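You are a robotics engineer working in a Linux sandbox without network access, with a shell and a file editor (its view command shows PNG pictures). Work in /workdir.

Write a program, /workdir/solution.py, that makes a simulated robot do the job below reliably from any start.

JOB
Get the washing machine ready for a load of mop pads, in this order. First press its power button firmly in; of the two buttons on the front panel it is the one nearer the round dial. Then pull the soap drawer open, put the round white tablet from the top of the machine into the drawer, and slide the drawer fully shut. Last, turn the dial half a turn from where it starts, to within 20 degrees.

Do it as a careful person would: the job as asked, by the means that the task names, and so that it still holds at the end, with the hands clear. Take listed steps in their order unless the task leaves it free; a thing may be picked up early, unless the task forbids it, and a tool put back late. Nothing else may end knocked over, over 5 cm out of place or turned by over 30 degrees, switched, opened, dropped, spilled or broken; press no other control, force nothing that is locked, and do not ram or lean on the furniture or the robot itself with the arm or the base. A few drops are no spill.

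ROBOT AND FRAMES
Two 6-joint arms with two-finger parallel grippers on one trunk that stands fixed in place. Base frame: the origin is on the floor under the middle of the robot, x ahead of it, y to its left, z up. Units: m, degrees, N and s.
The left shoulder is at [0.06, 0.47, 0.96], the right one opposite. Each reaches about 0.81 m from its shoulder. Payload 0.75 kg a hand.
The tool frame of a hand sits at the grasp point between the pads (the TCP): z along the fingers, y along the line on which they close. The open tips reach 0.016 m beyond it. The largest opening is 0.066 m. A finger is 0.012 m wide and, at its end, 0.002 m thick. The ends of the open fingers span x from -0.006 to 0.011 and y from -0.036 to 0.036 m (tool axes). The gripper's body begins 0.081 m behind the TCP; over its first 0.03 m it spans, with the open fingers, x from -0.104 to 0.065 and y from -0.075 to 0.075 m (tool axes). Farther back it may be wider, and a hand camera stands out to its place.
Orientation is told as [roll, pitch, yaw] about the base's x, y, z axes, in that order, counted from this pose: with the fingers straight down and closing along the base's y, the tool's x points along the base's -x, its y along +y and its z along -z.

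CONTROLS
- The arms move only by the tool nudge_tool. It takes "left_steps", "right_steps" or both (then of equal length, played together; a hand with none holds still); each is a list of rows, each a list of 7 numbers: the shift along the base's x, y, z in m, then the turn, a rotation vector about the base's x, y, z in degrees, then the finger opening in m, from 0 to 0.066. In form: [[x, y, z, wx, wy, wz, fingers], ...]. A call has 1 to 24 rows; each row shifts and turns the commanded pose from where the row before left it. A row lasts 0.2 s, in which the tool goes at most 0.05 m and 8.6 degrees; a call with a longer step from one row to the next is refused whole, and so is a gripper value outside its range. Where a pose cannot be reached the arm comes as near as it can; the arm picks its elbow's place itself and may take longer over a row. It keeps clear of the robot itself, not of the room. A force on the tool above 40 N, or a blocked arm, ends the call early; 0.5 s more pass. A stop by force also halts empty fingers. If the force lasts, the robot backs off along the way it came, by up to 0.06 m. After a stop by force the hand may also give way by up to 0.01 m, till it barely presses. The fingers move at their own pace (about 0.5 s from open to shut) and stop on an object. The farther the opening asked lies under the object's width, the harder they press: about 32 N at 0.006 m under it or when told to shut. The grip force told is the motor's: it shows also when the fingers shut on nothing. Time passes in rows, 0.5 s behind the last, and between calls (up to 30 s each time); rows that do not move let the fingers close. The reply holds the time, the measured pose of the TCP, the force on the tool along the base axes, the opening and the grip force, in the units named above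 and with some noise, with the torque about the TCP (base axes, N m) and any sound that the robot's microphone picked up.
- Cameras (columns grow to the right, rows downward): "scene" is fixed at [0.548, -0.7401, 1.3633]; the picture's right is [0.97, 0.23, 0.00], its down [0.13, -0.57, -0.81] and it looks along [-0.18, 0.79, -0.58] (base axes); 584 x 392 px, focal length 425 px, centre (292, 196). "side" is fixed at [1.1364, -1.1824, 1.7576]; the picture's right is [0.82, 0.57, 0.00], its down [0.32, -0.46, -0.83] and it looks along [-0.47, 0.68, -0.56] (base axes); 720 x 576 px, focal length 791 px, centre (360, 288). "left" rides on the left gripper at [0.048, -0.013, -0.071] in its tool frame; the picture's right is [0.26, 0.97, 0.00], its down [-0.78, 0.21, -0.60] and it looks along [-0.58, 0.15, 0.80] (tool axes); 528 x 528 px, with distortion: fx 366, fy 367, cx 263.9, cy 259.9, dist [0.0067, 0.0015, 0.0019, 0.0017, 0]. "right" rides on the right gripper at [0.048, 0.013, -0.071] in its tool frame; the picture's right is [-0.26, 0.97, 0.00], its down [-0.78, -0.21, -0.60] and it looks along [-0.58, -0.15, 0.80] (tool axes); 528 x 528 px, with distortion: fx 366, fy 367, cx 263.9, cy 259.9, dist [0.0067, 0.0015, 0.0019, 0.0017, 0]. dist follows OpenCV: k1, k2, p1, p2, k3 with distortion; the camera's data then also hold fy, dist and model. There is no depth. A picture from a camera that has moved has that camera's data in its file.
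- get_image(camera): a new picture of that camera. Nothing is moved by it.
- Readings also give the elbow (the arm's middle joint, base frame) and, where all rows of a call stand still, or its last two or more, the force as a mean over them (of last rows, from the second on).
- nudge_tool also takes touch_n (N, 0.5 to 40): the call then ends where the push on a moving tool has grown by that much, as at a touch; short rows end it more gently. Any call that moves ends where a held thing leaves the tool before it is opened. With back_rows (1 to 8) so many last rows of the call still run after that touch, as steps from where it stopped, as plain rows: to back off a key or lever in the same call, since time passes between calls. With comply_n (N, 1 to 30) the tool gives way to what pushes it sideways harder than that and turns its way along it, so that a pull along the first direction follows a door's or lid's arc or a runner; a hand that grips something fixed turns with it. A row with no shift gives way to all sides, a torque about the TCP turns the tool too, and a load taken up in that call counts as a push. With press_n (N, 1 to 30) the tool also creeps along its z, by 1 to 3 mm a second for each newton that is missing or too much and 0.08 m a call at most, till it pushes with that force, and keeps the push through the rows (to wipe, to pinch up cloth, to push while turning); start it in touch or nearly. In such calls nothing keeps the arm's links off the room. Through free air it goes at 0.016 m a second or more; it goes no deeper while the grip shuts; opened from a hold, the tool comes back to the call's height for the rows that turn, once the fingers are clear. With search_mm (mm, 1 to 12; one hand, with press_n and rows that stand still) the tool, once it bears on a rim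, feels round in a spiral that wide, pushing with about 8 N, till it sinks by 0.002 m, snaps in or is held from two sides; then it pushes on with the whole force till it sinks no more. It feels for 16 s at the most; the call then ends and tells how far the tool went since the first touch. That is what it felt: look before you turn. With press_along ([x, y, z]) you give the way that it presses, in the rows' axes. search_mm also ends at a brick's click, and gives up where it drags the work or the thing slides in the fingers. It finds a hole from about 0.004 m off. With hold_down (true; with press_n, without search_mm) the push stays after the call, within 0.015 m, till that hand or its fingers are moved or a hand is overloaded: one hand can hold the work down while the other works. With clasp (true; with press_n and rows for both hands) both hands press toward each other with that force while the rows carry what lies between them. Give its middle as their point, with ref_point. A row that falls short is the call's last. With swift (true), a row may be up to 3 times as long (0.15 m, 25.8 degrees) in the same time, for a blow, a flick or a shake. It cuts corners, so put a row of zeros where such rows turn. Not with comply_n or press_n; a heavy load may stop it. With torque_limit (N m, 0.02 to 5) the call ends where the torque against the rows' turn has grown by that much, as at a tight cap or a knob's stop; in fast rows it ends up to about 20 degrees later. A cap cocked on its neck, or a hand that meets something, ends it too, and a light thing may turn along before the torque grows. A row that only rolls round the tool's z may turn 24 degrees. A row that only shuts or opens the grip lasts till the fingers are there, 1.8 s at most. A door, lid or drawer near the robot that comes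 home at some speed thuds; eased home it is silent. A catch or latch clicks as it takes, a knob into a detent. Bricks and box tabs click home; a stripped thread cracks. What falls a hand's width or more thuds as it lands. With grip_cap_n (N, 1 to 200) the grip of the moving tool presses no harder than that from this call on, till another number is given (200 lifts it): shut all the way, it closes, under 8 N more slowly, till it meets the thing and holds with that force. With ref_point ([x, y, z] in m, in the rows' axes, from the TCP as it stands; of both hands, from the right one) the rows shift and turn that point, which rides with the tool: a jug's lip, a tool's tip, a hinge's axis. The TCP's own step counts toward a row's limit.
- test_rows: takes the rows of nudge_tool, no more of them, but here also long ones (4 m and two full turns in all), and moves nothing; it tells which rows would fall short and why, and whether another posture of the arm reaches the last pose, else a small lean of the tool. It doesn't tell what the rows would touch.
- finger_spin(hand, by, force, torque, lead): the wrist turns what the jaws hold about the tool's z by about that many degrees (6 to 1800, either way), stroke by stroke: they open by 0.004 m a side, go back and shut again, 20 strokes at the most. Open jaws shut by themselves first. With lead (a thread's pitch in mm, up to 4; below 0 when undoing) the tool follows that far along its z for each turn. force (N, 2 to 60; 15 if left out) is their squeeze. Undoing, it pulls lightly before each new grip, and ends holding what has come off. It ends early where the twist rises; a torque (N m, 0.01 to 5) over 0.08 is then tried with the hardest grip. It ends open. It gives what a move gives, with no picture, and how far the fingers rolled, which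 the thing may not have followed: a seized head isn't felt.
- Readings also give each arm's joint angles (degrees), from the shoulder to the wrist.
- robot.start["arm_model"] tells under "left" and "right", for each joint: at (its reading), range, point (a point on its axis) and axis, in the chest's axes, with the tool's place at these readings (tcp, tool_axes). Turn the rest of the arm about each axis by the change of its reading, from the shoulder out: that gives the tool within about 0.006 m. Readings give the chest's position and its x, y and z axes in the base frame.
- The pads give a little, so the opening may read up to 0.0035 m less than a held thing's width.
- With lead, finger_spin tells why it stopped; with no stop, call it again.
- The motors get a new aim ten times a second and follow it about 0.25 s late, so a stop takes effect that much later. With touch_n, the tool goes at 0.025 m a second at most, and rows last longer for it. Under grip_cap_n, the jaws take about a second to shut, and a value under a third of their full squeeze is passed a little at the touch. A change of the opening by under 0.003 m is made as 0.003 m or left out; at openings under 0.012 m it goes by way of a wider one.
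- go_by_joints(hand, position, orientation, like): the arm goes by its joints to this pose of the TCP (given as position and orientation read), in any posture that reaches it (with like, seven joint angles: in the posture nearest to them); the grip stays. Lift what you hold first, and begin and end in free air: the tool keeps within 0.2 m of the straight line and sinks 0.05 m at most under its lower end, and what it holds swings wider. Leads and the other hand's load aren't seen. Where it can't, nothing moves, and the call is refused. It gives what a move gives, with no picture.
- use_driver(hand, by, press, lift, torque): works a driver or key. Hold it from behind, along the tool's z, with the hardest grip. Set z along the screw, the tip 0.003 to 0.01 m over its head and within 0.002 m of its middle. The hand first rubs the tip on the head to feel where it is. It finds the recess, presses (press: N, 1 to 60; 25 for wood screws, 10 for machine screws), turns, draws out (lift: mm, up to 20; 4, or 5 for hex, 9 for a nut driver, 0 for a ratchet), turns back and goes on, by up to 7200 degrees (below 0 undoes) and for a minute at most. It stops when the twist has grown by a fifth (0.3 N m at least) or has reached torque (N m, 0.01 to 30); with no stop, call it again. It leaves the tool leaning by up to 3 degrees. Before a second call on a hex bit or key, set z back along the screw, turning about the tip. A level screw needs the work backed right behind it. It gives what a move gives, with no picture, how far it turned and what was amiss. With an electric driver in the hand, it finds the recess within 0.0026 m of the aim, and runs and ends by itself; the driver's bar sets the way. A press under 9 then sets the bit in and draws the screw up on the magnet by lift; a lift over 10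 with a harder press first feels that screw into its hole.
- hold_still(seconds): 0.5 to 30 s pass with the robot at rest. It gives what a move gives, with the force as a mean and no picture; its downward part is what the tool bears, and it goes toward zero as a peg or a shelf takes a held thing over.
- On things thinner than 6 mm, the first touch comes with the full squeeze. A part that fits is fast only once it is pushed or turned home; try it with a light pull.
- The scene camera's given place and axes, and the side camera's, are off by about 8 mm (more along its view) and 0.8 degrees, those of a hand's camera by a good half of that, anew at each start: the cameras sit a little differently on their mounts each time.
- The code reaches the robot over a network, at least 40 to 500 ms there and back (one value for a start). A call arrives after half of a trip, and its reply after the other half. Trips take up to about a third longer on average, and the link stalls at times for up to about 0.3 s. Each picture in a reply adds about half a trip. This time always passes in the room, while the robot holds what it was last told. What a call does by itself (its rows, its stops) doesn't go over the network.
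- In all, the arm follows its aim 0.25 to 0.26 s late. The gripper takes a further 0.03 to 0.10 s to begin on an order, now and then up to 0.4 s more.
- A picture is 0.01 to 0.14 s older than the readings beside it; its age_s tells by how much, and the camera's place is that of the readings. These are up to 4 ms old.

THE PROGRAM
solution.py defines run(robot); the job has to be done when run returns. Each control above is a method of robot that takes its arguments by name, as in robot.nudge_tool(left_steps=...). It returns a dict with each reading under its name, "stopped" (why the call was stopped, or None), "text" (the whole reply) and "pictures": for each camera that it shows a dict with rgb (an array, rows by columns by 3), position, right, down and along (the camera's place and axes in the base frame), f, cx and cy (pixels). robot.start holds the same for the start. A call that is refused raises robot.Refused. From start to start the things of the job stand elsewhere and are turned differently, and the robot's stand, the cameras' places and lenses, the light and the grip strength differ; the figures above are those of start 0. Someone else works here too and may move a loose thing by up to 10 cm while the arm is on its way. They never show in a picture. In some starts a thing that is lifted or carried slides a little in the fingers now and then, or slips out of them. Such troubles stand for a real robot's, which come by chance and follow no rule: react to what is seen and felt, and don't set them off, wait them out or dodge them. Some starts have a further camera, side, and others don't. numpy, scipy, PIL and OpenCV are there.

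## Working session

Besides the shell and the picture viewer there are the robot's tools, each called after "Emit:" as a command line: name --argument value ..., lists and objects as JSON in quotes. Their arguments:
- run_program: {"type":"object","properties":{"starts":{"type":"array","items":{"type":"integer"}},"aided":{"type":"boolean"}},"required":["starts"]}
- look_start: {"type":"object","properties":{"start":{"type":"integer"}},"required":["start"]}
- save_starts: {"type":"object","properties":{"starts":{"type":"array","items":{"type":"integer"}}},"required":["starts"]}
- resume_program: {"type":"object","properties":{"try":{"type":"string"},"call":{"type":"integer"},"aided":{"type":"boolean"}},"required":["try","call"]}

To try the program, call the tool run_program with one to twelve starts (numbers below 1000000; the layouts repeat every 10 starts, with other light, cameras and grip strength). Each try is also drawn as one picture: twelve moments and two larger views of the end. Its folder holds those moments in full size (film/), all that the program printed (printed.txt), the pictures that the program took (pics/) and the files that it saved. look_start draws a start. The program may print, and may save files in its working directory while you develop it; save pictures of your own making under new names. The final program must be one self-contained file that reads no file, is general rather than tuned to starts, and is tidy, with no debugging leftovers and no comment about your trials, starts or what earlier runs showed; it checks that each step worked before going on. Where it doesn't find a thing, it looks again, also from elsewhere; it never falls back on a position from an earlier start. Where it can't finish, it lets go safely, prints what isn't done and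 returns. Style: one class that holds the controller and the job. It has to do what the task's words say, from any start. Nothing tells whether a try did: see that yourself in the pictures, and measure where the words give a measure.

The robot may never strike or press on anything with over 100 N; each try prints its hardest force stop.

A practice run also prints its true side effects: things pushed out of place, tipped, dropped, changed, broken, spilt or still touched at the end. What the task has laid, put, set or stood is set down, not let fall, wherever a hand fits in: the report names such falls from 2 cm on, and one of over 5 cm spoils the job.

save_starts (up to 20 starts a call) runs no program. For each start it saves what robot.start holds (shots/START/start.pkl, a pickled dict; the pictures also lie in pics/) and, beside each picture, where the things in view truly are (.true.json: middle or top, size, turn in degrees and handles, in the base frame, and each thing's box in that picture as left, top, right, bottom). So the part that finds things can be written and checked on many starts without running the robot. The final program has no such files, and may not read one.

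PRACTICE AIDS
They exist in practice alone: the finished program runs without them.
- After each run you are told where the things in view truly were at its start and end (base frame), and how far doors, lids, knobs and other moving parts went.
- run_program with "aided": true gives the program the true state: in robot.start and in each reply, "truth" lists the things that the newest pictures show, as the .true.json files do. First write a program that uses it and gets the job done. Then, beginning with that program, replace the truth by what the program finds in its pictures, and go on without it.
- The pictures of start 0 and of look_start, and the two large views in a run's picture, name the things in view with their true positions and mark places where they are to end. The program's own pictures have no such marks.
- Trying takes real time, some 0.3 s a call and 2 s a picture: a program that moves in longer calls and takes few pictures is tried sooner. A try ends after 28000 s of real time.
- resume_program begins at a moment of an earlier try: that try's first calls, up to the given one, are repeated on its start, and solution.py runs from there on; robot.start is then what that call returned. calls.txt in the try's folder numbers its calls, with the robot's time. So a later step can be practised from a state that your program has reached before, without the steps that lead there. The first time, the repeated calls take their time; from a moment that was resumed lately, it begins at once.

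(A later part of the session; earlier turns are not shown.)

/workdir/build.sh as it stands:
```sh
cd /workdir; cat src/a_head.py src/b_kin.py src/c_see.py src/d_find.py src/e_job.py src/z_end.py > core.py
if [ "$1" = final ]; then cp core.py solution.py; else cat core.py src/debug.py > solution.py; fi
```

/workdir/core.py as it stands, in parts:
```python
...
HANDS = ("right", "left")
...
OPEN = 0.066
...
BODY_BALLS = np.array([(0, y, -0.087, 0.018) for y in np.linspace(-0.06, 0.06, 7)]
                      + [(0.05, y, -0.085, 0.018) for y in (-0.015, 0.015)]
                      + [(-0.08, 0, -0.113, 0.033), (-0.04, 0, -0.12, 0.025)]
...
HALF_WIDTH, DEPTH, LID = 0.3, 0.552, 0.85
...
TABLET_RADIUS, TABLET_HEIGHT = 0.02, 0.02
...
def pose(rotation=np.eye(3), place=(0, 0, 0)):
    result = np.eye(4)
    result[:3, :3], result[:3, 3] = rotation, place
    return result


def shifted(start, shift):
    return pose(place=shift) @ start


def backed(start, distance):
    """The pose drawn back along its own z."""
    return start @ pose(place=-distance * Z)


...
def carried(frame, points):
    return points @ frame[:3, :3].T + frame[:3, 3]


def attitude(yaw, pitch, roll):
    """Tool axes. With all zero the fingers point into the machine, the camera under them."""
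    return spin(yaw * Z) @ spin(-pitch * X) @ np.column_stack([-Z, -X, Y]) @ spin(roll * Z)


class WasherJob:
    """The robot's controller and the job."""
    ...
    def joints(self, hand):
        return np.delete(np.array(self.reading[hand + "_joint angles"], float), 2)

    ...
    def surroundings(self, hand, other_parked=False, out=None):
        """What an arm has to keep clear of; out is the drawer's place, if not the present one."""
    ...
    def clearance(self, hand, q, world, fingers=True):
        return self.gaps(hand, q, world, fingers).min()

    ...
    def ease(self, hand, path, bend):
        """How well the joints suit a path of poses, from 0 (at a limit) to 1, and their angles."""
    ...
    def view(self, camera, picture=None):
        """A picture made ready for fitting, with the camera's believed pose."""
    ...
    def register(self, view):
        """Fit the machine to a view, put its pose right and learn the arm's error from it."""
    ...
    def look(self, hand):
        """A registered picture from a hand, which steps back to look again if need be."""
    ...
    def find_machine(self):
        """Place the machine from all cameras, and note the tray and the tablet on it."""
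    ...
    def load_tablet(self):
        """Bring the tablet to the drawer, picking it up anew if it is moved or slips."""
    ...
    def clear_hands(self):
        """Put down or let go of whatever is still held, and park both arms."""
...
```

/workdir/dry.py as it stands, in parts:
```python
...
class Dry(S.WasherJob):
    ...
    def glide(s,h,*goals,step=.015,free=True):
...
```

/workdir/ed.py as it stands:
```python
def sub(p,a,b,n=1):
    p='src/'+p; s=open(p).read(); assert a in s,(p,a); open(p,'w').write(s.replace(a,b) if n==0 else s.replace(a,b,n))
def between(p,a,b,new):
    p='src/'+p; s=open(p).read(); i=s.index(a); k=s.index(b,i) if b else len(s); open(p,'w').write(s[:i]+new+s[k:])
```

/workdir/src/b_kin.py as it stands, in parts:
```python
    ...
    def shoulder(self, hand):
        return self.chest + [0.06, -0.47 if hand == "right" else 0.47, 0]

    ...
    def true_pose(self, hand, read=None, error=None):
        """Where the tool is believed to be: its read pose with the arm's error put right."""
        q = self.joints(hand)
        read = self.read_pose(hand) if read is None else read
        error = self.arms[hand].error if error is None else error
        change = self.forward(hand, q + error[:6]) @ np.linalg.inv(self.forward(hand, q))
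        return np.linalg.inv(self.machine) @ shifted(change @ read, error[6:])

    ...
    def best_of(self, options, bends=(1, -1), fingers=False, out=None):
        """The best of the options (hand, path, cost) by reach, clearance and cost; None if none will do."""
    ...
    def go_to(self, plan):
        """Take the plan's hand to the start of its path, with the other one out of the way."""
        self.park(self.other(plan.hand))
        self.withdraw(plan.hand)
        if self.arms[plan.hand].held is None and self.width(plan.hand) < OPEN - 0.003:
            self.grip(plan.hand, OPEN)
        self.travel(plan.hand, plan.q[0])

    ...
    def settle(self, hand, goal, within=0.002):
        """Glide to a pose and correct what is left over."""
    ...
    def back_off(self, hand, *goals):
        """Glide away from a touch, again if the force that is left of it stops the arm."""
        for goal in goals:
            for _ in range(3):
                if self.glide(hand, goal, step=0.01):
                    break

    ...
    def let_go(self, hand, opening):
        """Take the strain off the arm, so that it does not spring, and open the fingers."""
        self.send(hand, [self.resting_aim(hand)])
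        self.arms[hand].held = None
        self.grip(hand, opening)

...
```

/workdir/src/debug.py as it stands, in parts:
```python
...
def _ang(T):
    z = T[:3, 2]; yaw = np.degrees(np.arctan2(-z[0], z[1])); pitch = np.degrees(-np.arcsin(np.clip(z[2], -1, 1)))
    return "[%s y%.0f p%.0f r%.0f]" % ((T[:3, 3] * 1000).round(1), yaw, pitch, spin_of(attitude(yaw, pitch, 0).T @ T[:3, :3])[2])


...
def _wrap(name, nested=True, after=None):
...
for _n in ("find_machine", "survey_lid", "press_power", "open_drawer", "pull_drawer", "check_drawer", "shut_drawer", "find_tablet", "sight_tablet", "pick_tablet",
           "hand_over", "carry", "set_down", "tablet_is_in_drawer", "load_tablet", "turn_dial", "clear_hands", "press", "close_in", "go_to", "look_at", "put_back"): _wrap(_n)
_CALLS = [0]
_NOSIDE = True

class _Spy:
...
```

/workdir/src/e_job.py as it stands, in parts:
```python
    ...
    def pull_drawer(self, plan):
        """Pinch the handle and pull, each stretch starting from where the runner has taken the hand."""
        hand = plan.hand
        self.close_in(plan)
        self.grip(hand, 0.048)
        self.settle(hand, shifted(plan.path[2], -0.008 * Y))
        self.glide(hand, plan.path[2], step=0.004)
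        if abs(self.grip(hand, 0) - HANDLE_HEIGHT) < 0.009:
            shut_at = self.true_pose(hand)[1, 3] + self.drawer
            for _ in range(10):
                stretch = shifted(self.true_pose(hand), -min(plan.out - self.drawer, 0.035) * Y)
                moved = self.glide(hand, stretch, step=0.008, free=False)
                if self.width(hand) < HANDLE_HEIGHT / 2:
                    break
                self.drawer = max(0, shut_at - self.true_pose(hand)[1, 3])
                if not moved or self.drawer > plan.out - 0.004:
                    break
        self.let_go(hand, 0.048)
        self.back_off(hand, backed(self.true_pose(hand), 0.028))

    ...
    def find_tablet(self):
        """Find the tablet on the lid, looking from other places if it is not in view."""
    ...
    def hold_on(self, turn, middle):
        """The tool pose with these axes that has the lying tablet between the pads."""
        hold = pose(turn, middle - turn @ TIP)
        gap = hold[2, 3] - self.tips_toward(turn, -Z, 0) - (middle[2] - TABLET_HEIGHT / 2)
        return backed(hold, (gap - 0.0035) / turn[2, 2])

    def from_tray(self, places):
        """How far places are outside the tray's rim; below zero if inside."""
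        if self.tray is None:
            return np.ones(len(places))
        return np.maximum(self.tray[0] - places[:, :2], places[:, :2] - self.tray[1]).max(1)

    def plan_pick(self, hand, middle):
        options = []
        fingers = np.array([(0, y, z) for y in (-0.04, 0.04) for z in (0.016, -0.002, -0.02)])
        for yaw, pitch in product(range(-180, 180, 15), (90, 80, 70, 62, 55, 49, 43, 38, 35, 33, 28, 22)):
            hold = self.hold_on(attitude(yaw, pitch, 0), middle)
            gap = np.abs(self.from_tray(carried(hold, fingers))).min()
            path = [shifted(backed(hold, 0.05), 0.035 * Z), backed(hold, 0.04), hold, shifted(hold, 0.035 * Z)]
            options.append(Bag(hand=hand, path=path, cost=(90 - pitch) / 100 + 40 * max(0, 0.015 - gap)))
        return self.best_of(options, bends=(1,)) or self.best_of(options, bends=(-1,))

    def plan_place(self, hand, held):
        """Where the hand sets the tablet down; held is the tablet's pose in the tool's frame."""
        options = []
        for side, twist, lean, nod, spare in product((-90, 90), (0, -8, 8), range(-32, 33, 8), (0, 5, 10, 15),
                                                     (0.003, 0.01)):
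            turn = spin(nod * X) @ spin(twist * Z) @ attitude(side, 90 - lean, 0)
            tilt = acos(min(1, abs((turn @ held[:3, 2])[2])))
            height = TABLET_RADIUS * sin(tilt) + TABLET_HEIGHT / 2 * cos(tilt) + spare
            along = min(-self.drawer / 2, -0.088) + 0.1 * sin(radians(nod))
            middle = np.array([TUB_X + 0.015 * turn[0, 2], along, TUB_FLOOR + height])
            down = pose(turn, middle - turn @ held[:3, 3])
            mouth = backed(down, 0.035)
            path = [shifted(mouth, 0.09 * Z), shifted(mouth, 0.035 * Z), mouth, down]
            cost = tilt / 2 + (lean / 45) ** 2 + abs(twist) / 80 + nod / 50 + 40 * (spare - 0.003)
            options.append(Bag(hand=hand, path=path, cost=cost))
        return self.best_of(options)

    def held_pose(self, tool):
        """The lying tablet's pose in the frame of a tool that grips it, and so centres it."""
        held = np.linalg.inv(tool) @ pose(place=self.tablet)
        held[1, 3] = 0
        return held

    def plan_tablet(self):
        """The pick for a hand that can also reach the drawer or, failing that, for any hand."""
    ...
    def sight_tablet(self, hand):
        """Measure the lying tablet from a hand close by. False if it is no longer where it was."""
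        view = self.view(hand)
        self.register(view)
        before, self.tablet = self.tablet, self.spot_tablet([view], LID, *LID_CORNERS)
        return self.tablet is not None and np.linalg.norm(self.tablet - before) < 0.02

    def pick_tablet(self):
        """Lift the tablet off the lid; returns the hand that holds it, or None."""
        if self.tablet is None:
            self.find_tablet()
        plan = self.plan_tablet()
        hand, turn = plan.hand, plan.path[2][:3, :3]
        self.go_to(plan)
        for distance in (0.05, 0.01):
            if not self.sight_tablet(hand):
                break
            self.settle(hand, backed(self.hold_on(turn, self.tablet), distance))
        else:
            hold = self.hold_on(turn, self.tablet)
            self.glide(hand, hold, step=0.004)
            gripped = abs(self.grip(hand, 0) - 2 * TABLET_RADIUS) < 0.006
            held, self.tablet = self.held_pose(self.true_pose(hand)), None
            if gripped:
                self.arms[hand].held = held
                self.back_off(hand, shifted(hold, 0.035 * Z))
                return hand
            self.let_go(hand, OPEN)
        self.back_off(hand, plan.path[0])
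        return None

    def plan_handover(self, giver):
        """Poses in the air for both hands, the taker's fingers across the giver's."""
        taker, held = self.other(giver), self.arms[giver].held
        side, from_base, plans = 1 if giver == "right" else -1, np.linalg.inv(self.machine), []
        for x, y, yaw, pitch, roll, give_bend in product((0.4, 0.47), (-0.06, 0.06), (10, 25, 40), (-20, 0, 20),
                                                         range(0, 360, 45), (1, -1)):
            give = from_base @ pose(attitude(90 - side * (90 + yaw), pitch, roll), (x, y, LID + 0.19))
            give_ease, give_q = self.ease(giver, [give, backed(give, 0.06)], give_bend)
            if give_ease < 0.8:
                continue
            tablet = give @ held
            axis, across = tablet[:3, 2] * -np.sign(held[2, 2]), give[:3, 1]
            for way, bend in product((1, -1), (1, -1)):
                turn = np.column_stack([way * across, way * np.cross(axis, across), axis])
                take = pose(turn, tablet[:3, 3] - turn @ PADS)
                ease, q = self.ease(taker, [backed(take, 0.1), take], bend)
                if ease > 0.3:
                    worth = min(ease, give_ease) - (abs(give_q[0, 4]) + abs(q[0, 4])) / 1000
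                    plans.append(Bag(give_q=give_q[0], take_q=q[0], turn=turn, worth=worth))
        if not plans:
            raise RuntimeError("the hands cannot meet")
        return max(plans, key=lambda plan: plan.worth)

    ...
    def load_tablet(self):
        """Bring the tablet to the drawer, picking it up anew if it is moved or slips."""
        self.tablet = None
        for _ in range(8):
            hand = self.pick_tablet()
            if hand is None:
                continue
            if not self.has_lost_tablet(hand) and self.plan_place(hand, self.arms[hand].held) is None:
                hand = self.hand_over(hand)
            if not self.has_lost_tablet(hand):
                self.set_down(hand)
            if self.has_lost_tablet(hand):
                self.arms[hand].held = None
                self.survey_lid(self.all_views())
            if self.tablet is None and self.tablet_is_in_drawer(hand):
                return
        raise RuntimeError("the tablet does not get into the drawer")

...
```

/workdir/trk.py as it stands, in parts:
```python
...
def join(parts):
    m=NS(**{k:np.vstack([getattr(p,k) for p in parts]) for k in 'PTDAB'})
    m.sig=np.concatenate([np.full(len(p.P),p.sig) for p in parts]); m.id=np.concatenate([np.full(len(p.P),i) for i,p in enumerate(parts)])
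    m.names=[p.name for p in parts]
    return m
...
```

```bash
cd /workdir && python - <<'E'
from ed import *
between('e_job.py','    def plan_pick(','    def plan_place','''    def from_shoulder(self, hand, places):
        """The level way from a shoulder to places."""
        return (places - carried(np.linalg.inv(self.machine), self.shoulder(hand))) * [1, 1, 0]

    def plan_pick(self, hand, middle):
        """A grip as steep as the arm can make; the farthest ones take only the tablet's upper part."""
        options, (x, y, _) = [], self.from_shoulder(hand, middle)
        fingers = np.array([(0, y, z) for y in (-0.04, 0.04) for z in (0.016, -0.002, -0.02)])
        slopes = [*product((90, 80, 70, 62, 55, 49, 43, 38, 35, 28, 22), [0]), (33, 0.004), (30, 0.006), (27, 0.008)]
        for yaw, (pitch, lift) in product(np.degrees(atan2(-x, y)) + np.arange(-180, 180, 15), slopes):
            hold = shifted(self.hold_on(attitude(yaw, pitch, 0), middle), lift * Z)
            gap = np.abs(self.from_tray(carried(hold, fingers))).min()
            path = [shifted(backed(hold, 0.05), 0.035 * Z), backed(hold, 0.04), hold, shifted(hold, 0.035 * Z)]
            cost = (90 - pitch) / 100 + 30 * lift + 40 * max(0, 0.015 - gap)
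            options.append(Bag(hand=hand, path=path, far=pitch < 40, cost=cost))
        return self.best_of(options, bends=(1,)) or self.best_of(options, bends=(-1,))

''')
between('e_job.py','    def pick_tablet(','    def plan_handover','''    def draw_nearer(self, hand):
        """Lay the just gripped tablet where the hand can get a better grip. False if there is no such place."""
        hold = self.true_pose(hand)
        middle = (hold @ self.arms[hand].held)[:3, 3]
        spots = middle + np.array(list(product(*[np.linspace(-0.06, 0.06, 13)] * 2, [0])))
        free = (np.abs(spots[:, 0]) < HALF_WIDTH - 0.03) & (spots[:, 1] > 0.03)
        free &= self.from_tray(spots) >= min(0.05, *self.from_tray(middle[None]))
        far = np.where(free, np.linalg.norm(self.from_shoulder(hand, spots), axis=1), np.inf)
        if far.min() > np.linalg.norm(self.from_shoulder(hand, middle)) - 0.02:
            return False
        down = shifted(hold, spots[far.argmin()] - middle + 0.001 * Z)
        self.glide(hand, shifted(hold, 0.012 * Z), shifted(down, 0.012 * Z), down, step=0.005)
        self.let_go(hand, OPEN)
        self.back_off(hand, shifted(backed(self.true_pose(hand), 0.05), 0.035 * Z))
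        return True

    def pick_tablet(self):
        """Lift the tablet off the lid; returns the hand that holds it, or None if that takes another try."""
        if self.tablet is None:
            self.find_tablet()
        plan = self.plan_tablet()
        hand, grip = plan.hand, shifted(plan.path[2], -self.tablet)
        self.go_to(plan)
        for distance in (0.05, 0.01):
            if not self.sight_tablet(hand):
                break
            self.settle(hand, backed(shifted(grip, self.tablet), distance))
        else:
            hold = shifted(grip, self.tablet)
            self.glide(hand, hold, step=0.004)
            gripped = abs(self.grip(hand, 0) - 2 * TABLET_RADIUS) < 0.006
            self.arms[hand].held, self.tablet = self.held_pose(self.true_pose(hand)), None
            if gripped and plan.far and self.draw_nearer(hand):
                return None
            if gripped:
                self.back_off(hand, shifted(hold, 0.035 * Z))
                return hand
            self.let_go(hand, OPEN)
        self.back_off(hand, plan.path[0])
        return None

''')
sub('e_job.py','        for _ in range(8):\n            hand = self.pick_tablet()','        for _ in range(10):\n            hand = self.pick_tablet()')
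sub('debug.py','"put_back"): _wrap(_n)','"put_back", "draw_nearer"): _wrap(_n)')
sub('debug.py','_NOSIDE = True','_NOSIDE = False')
E
sh build.sh; cat > t_reach.py <<'E'
from dry import *
for R in np.arange(.74,.805,.004):
    j=Dry((.609,-.091,-45),(0,.06),None,0)
    for a in j.arms.values(): a.error[:]=0
    t=carried(np.linalg.inv(j.machine),np.array([.06,-.47,.86])+R*np.array([np.cos(.5),np.sin(.5),0]))
    p=j.plan_pick('right',t)
    print('%.3f'%R,t[:2],None if p is None else 'pitch %.0f z %.1f ease %.2f q %s'%(np.degrees(-np.arcsin(p.path[2][2,2])),p.path[2][2,3]*1000,p.ease,p.q[2].round(1)))
E
OMP_NUM_THREADS=1 python t_reach.py
```

```text
0.740 [0.088 0.054] pitch 35 z 869.2 ease 1.00 q [ 33.1  58.7  47.  -38.5  26.   47. ]
0.744 [0.089 0.058] pitch 35 z 869.2 ease 1.00 q [ 33.   60.   44.5 -36.9  27.   45.2]
0.748 [0.09  0.062] pitch 38 z 869.7 ease 0.90 q [28.6 60.3 42.  -0.  25.6  0. ]
0.752 [0.092 0.065] pitch 28 z 868.1 ease 0.94 q [ 23.9  60.5  47.8  58.2  20.6 -66.1]
0.756 [0.093 0.069] pitch 28 z 868.1 ease 0.95 q [ 23.9  61.7  45.3  55.5  21.2 -63.1]
0.760 [0.094 0.073] pitch 28 z 868.1 ease 0.97 q [ 23.9  63.   42.6  52.7  22.  -60.1]
0.764 [0.095 0.077] pitch 28 z 868.1 ease 0.86 q [ 24.   64.5  39.7  49.8  22.9 -57. ]
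0.768 [0.096 0.081] pitch 28 z 868.1 ease 0.70 q [ 24.   66.1  36.5  47.   24.  -53.9]
0.772 [0.097 0.085] pitch 28 z 868.1 ease 0.41 q [ 24.   67.9  32.8  44.   25.3 -50.6]
0.776 [0.098 0.088] pitch 30 z 874.4 ease 0.36 q [28.6 66.5 33.3  0.  20.2 -0. ]
0.780 [0.099 0.092] pitch 30 z 874.4 ease 0.26 q [28.6 68.7 28.9 -0.  22.5 -0. ]
0.784 [0.101 0.096] None
0.788 [0.102 0.1  ] None
0.792 [0.103 0.104] None
0.796 [0.104 0.108] None
0.800 [0.105 0.111] None
0.804 [0.106 0.115] None
```

```bash
cd /workdir && cat > src/resume.py <<'E'


def resumed(robot, drawer):
    spy = _Spy(robot)
    pics = {}
    for c in ("scene", "right", "left", "side"):
        r = robot.get_image(camera=c); pics[c] = r["pictures"][c]
    spy.start = dict(robot.start, pictures=pics)
    spy.start.setdefault("chest position", [0, 0, 0.96])
    j = WasherJob(spy); j.drawer = drawer
    j.find_machine()
    return j


def finish():
    open("log.txt", "w").write("\n".join(_LOG) + "\n")
    pickle.dump(_SNAP, open("snap.pkl", "wb"))
E
cat core.py src/debug.py src/resume.py > solution.py; cat >> solution.py <<'E'


def run(robot):
    try:
        j = resumed(robot, 0.187); h = "right"
        for pitch in (28, 20, 12):
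            turn = attitude(-25, pitch, 0)
            top = pose(turn, (-0.02, 0.125, LID + 0.085))
            plan = j.best_of([Bag(hand=h, path=[top], cost=0)], bends=(1,))
            j.go_to(plan); j.look(h); j.settle(h, top)
            z = LID + 0.055; s = []
            j.settle(h, pose(turn, (-0.02, 0.125, z))); j.register(j.view(h))
            while z > LID + 0.008:
                z -= 0.003
                ok = j.glide(h, pose(turn, (-0.02, 0.125, z)), free=False)
                T = j.true_pose(h); s.append("%.0f:%.1f(%.0f)" % ((z - LID) * 1000, (T[2, 3] - LID) * 1000, j.reading[h + "_contact_force"][2]))
                if not ok or T[2, 3] - z > 0.008: break
            j.register(j.view(h)); T = j.true_pose(h)
            print(pitch, _ang(T), " ".join(s[-9:]))
            j.back_off(h, top)
    except Exception: print(traceback.format_exc()[-900:])
    finally: finish()
E
```

```text
(no output)
```

Emit:
resume_program --try "015_start42" --call 65

```text
start 42: the program ran to its end; ended at 104 s after 4 calls; force stops 0; side effects: none; picture: runs/018_start42/film.png
truly, at the start (base frame, m): washing machine power button middle [0.717, -0.202, 0.76], slid to -0.0 (shut 0.0, open 0.002); washing machine soap drawer middle [0.539, 0.094, 0.77], slid to 0.0 (shut 0.0, open 0.2); laundry tablet middle [0.668, -0.115, 0.86], turned 176.0 degrees; washing machine program dial middle [0.601, -0.099, 0.776], turned to -0.0 degrees (shut 0.0, open 315.0)
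truly, at the end (base frame, m): washing machine power button middle [0.717, -0.202, 0.76], slid to -0.0 (shut 0.0, open 0.002); washing machine soap drawer middle [0.407, -0.038, 0.77], slid to 0.1866 (shut 0.0, open 0.2); laundry tablet middle [0.767, -0.129, 0.86], turned 172.0 degrees; washing machine program dial middle [0.601, -0.099, 0.776], turned to -0.0 degrees (shut 0.0, open 315.0)
truly, parts that move: washing machine power button slides from 0 (shut) to 2 (open) mm: -0 at the start, -0 to 2 on the way, -0 at the end; washing machine soap drawer slides from 0 (shut) to 200 (open) mm: 0 at the start, 0 to 186.6 on the way, 186.6 at the end; washing machine program dial turns from 0 (shut) to 315 (open) degrees: -0 at the start, -0 to -0 on the way, -0 at the end; washing machine start button slides from 0 (shut) to 2 (open) mm: -0 at the start, -0 to -0 on the way, -0 at the end; washing machine door turns from 0 (shut) to 130 (open) degrees: 0 at the start, 0 to 0 on the way, 0 at the end
Traceback (most recent call last):
  File "solution.py", line 1722, in run
    j.go_to(plan); j.look(h); j.settle(h, top)
    ~~~~~~~^^^^^^
  File "solution.py", line 1564, in g
    try: r = f(self, *a, **k)
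             ~^^^^^^^^^^^^^^^
  File "solution.py", line 409, in go_to
    self.park(self.other(plan.hand))
                         ^^^^^^^^^
AttributeError: 'NoneType' object has no attribute 'hand'
```

```bash
cd /workdir && cat core.py src/debug.py src/resume.py > solution.py; cat >> solution.py <<'E'


def run(robot):
    try:
        j = resumed(robot, 0.187); h = "right"
        for pitch in (28, 20, 12):
            best = None
            for yaw, x, y in product(range(-80, -29, 10), (0.0, 0.03, 0.06, -0.04), (0.07, 0.085, 0.1)):
                turn = attitude(yaw, pitch, 0); P = [pose(turn, (x, y, LID + z)) for z in (0.085, 0.05, 0.02)]
                if carried(P[2], np.array([0.06, 0, -0.1]))[1] < 0.015: continue
                for bend in (1,):
                    e, q = j.ease(h, P, bend)
                    if e > 0.1 and j.clearance(h, q[0], j.surroundings(h)) > 0.01 and (best is None or e > best[0]): best = e, q, turn, x, y
            if best is None: print(pitch, "none"); continue
            e, q, turn, x, y = best
            top = pose(turn, (x, y, LID + 0.085))
            j.go_to(Bag(hand=h, q=q, path=[top], bend=1, ease=e, worth=e)); j.register(j.view(h)); j.settle(h, top)
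            z = LID + 0.055; s = []
            j.settle(h, pose(turn, (x, y, z))); j.register(j.view(h))
            while z > LID + 0.008:
                z -= 0.003
                ok = j.glide(h, pose(turn, (x, y, z)), free=False)
                T = j.true_pose(h); s.append("%.0f:%.1f(%.0f)" % ((z - LID) * 1000, (T[2, 3] - LID) * 1000, j.reading[h + "_contact_force"][2]))
                if not ok or T[2, 3] - z > 0.007: break
            j.register(j.view(h)); T = j.true_pose(h)
            print(pitch, _ang(T), "model gap %.1f" % (1000 * j.clearance(h, j.joints(h), j.surroundings(h), False)), " ".join(s[-8:]))
            j.back_off(h, top)
    except Exception: print(traceback.format_exc()[-900:])
    finally: finish()
E
```

```text
(no output)
```

Emit:
resume_program --try "015_start42" --call 65

```text
start 42: the program ran to its end; ended at 104 s after 4 calls; force stops 0; side effects: none; picture: runs/019_start42/film.png
truly, at the start (base frame, m): washing machine power button middle [0.717, -0.202, 0.76], slid to -0.0 (shut 0.0, open 0.002); washing machine soap drawer middle [0.539, 0.094, 0.77], slid to 0.0 (shut 0.0, open 0.2); laundry tablet middle [0.668, -0.115, 0.86], turned 176.0 degrees; washing machine program dial middle [0.601, -0.099, 0.776], turned to -0.0 degrees (shut 0.0, open 315.0)
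truly, at the end (base frame, m): washing machine power button middle [0.717, -0.202, 0.76], slid to -0.0 (shut 0.0, open 0.002); washing machine soap drawer middle [0.407, -0.038, 0.77], slid to 0.1866 (shut 0.0, open 0.2); laundry tablet middle [0.767, -0.129, 0.86], turned 172.0 degrees; washing machine program dial middle [0.601, -0.099, 0.776], turned to -0.0 degrees (shut 0.0, open 315.0)
truly, parts that move: washing machine power button slides from 0 (shut) to 2 (open) mm: -0 at the start, -0 to -0 on the way, -0 at the end; washing machine soap drawer slides from 0 (shut) to 200 (open) mm: 0 at the start, 0 to 186.6 on the way, 186.6 at the end; washing machine program dial turns from 0 (shut) to 315 (open) degrees: -0 at the start, -0 to -0 on the way, -0 at the end
28 none
20 none
12 none
```

```bash
cd /workdir && cat > t_probe.py <<'E'
from dry import *
j=Dry((.609,-.091,-45),(0,.06),None,0); j.drawer=.187
for a in j.arms.values(): a.error[:]=0
for pitch in (28,20,12):
  res=[]
  for h,yaw,x,y in product(HANDS,range(-150,60,10),np.arange(-.25,.1,.05),(.06,.09,.12,.16,.2,.25)):
    turn=attitude(yaw,pitch,0); P=[pose(turn,(x,y,LID+z)) for z in (.085,.05,.02)]
    c=carried(P[2],np.array([.06,0,-.1]))
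    if c[1]<.015 or c[0]<-.28: continue
    for b in (1,-1):
        e,q=j.ease(h,P,b)
        if e>.1: res.append((round(min(e,j.clearance(h,q[0],j.surroundings(h,True))/.02),2),h,b,yaw,round(x,2),y,q[2].round(0)))
  print(pitch,sorted(res,key=lambda r:-r[0])[:3])
E
OMP_NUM_THREADS=1 python t_probe.py; grep -n "fit_stand" runs/019_start42/log.txt | cut -c1-200
```

```text
28 [(1, 'left', 1, -150, np.float64(-0.2), 0.06, array([  23.,   51.,   66.,   68.,   71., -112.])), (1, 'left', -1, -150, np.float64(-0.2), 0.06, array([  23.,   51.,   66., -112.,  -71.,   68.])), (1, 'left', 1, -150, np.float64(-0.2), 0.09, array([  20.,   54.,   61.,   66.,   75., -110.]))]
20 [(1, 'left', 1, -150, np.float64(-0.2), 0.06, array([  21.,   54.,   67.,   75.,   75., -117.])), (1, 'left', -1, -150, np.float64(-0.2), 0.06, array([  21.,   54.,   67., -105.,  -75.,   63.])), (1, 'left', 1, -150, np.float64(-0.2), 0.09, array([  19.,   56.,   61.,   74.,   78., -115.]))]
12 [(1, 'left', 1, -150, np.float64(-0.2), 0.06, array([  21.,   57.,   66.,   83.,   79., -122.])), (1, 'left', -1, -150, np.float64(-0.2), 0.06, array([ 21.,  57.,  66., -97., -79.,  58.])), (1, 'left', 1, -150, np.float64(-0.2), 0.09, array([  18.,   59.,   61.,   81.,   82., -119.]))]
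4:  fit_stand((view0,view1,view2,view3), [  0.595  -0.095 -45.   ]) -> bag [  0.597  -0.086 -44.947] share 0.89 worth 43.4
5:  fit_stand((view0,view1,view2,view3), [  0.635  -0.1   -37.   ]) -> bag [  0.6    -0.087 -44.917] share 0.86 worth 40.8
6:  fit_stand((view0,view1,view2,view3), [  0.605  -0.165 -56.   ]) -> bag [  0.603  -0.087 -44.873] share 0.80 worth 35.1
```

```bash
cd /workdir && python - <<'E'
s=open('solution.py').read()
s=s.replace('h = "right"\n        for pitch in (28, 20, 12)','h = "left"\n        for pitch in (28, 20, 12)').replace("product(range(-80, -29, 10), (0.0, 0.03, 0.06, -0.04), (0.07, 0.085, 0.1))","[(-135, -0.17, 0.09)]")
open('solution.py','w').write(s)
E
python - <<'E'
from dry import *
j=Dry((.609,-.091,-45),(0,.06),None,0); j.drawer=.187
for pitch in (28,20,12):
    P=[pose(attitude(-135,pitch,0),(-.17,.09,LID+z)) for z in (.085,.05,.02)]; e,q=j.ease('left',P,1); print(e,j.clearance('left',q[0],j.surroundings('left',True)),carried(P[2],np.array([.06,0,-.1])))
E
```

```text
1 0.0627577031938545 [-0.252  0.172  0.864]
1 0.04908708114338635 [-0.251  0.171  0.848]
1 0.03576511368281922 [-0.248  0.168  0.832]
```

Emit:
resume_program --try "015_start42" --call 65

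```text
start 42: the program ran to its end; ended at 179 s after 59 calls; force stops 0; side effects: none; picture: runs/020_start42/film.png
truly, at the start (base frame, m): washing machine power button middle [0.717, -0.202, 0.76], slid to -0.0 (shut 0.0, open 0.002); washing machine soap drawer middle [0.539, 0.094, 0.77], slid to 0.0 (shut 0.0, open 0.2); laundry tablet middle [0.668, -0.115, 0.86], turned 176.0 degrees; washing machine program dial middle [0.601, -0.099, 0.776], turned to -0.0 degrees (shut 0.0, open 315.0)
truly, at the end (base frame, m): washing machine power button middle [0.717, -0.202, 0.76], slid to -0.0 (shut 0.0, open 0.002); washing machine soap drawer middle [0.407, -0.038, 0.77], slid to 0.1866 (shut 0.0, open 0.2); laundry tablet middle [0.767, -0.129, 0.86], turned 172.0 degrees; washing machine program dial middle [0.601, -0.099, 0.776], turned to -0.0 degrees (shut 0.0, open 315.0); tablet tray middle [0.874, -0.096, 0.862], turned -135.0 degrees
truly, parts that move: washing machine power button slides from 0 (shut) to 2 (open) mm: -0 at the start, -0 to -0 on the way, -0 at the end; washing machine soap drawer slides from 0 (shut) to 200 (open) mm: 0 at the start, 0 to 186.6 on the way, 186.6 at the end; washing machine program dial turns from 0 (shut) to 315 (open) degrees: -0 at the start, -0 to -0 on the way, -0 at the end
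28 [[-169.5   91.1  867.5] y-135 p28 r-0] model gap -4.8 31:31.3(5) 28:23.6(4) 25:23.4(-6) 22:18.2(4) 19:17.7(5) 16:16.3(5) 13:16.9(8) 10:17.1(10)
20 [[-168.6   92.2  882.9] y-134 p19 r0] model gap -4.5 46:47.2(4) 43:43.9(4) 40:41.1(5) 37:37.2(5) 34:37.7(4) 31:32.7(5) 28:32.5(7) 25:33.4(11)
12 [[-168.6   91.3  895. ] y-135 p12 r0] model gap -5.7 52:51.0(5) 49:49.1(5) 46:47.1(4) 43:44.6(6) 40:44.7(7) 37:44.9(12)
```

```bash
cd /workdir && python - <<'E'
from ed import *
sub('a_head.py','(0.05, y, -0.085, 0.018)','(0.05, y, -0.092, 0.018)')
sub('e_job.py','''        slopes = [*product((90, 80, 70, 62, 55, 49, 43, 38, 35, 28, 22), [0]), (33, 0.004), (30, 0.006), (27, 0.008)]
''','''        slopes = [*product((90, 80, 70, 62, 55, 49, 43, 38, 34, 28, 22), [0]), (31, 0.003), (28, 0.007), (26, 0.01)]
''')
E
sh build.sh; OMP_NUM_THREADS=1 python t_reach.py | tail -12
cat core.py src/debug.py src/resume.py > solution.py; cat >> solution.py <<'E'


def run(robot):
    try:
        j = resumed(robot, 0.187); j.load_tablet(); j.clear_hands(); print("done")
    except Exception: print(traceback.format_exc()[-500:])
    finally: finish()
E
```

```text
0.760 [0.094 0.073] pitch 28 z 868.1 ease 0.97 q [ 23.9  63.   42.6  52.7  22.  -60.1]
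0.764 [0.095 0.077] pitch 22 z 866.9 ease 0.92 q [ 23.7  63.6  45.5  77.9  18.9 -84.9]
0.768 [0.096 0.081] pitch 22 z 866.9 ease 0.90 q [ 23.7  64.9  42.9  74.   19.2 -80.9]
0.772 [0.097 0.085] pitch 22 z 866.9 ease 0.66 q [ 23.7  66.3  40.   70.   19.6 -76.6]
0.776 [0.098 0.088] pitch 22 z 866.9 ease 0.42 q [ 23.8  67.9  36.8  65.8  20.2 -72.2]
0.780 [0.099 0.092] pitch 28 z 875.1 ease 0.16 q [28.6 67.2 32.9  0.  17.9 -0. ]
0.784 [0.101 0.096] None
0.788 [0.102 0.1  ] None
0.792 [0.103 0.104] None
0.796 [0.104 0.108] None
0.800 [0.105 0.111] None
0.804 [0.106 0.115] None
```

Emit:
resume_program --try "015_start42" --call 65

```text
start 42: the program ran to its end; ended at 128 s after 18 calls; force stops 0; side effects: none; picture: runs/021_start42/film.png
truly, at the start (base frame, m): washing machine power button middle [0.717, -0.202, 0.76], slid to -0.0 (shut 0.0, open 0.002); washing machine soap drawer middle [0.539, 0.094, 0.77], slid to 0.0 (shut 0.0, open 0.2); laundry tablet middle [0.668, -0.115, 0.86], turned 176.0 degrees; washing machine program dial middle [0.601, -0.099, 0.776], turned to -0.0 degrees (shut 0.0, open 315.0)
truly, at the end (base frame, m): washing machine power button middle [0.717, -0.202, 0.76], slid to -0.0 (shut 0.0, open 0.002); washing machine soap drawer middle [0.407, -0.038, 0.77], slid to 0.1866 (shut 0.0, open 0.2); laundry tablet middle [0.767, -0.129, 0.86], turned 172.0 degrees; washing machine program dial middle [0.601, -0.099, 0.776], turned to -0.0 degrees (shut 0.0, open 315.0); tablet tray middle [0.874, -0.096, 0.862], turned -135.0 degrees; washing machine start button middle [0.791, -0.277, 0.76], slid to -0.0 (shut 0.0, open 0.002)
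truly, parts that move: washing machine power button slides from 0 (shut) to 2 (open) mm: -0 at the start, -0 to -0 on the way, -0 at the end; washing machine soap drawer slides from 0 (shut) to 200 (open) mm: 0 at the start, 0 to 186.6 on the way, 186.6 at the end; washing machine program dial turns from 0 (shut) to 315 (open) degrees: -0 at the start, -0 to -0 on the way, -0 at the end; washing machine start button slides from 0 (shut) to 2 (open) mm: -0 at the start, -0 to -0 on the way, -0 at the end
^^^
  File "solution.py", line 1404, in load_tablet
    hand = self.pick_tablet()
  File "solution.py", line 1564, in g
    try: r = f(self, *a, **k)
             ~^^^^^^^^^^^^^^^
  File "solution.py", line 1287, in pick_tablet
    plan = self.plan_tablet()
  File "solution.py", line 1564, in g
    try: r = f(self, *a, **k)
             ~^^^^^^^^^^^^^^^
  File "solution.py", line 1257, in plan_tablet
    raise RuntimeError("no arm can reach the tablet")
RuntimeError: no arm can reach the tablet
```

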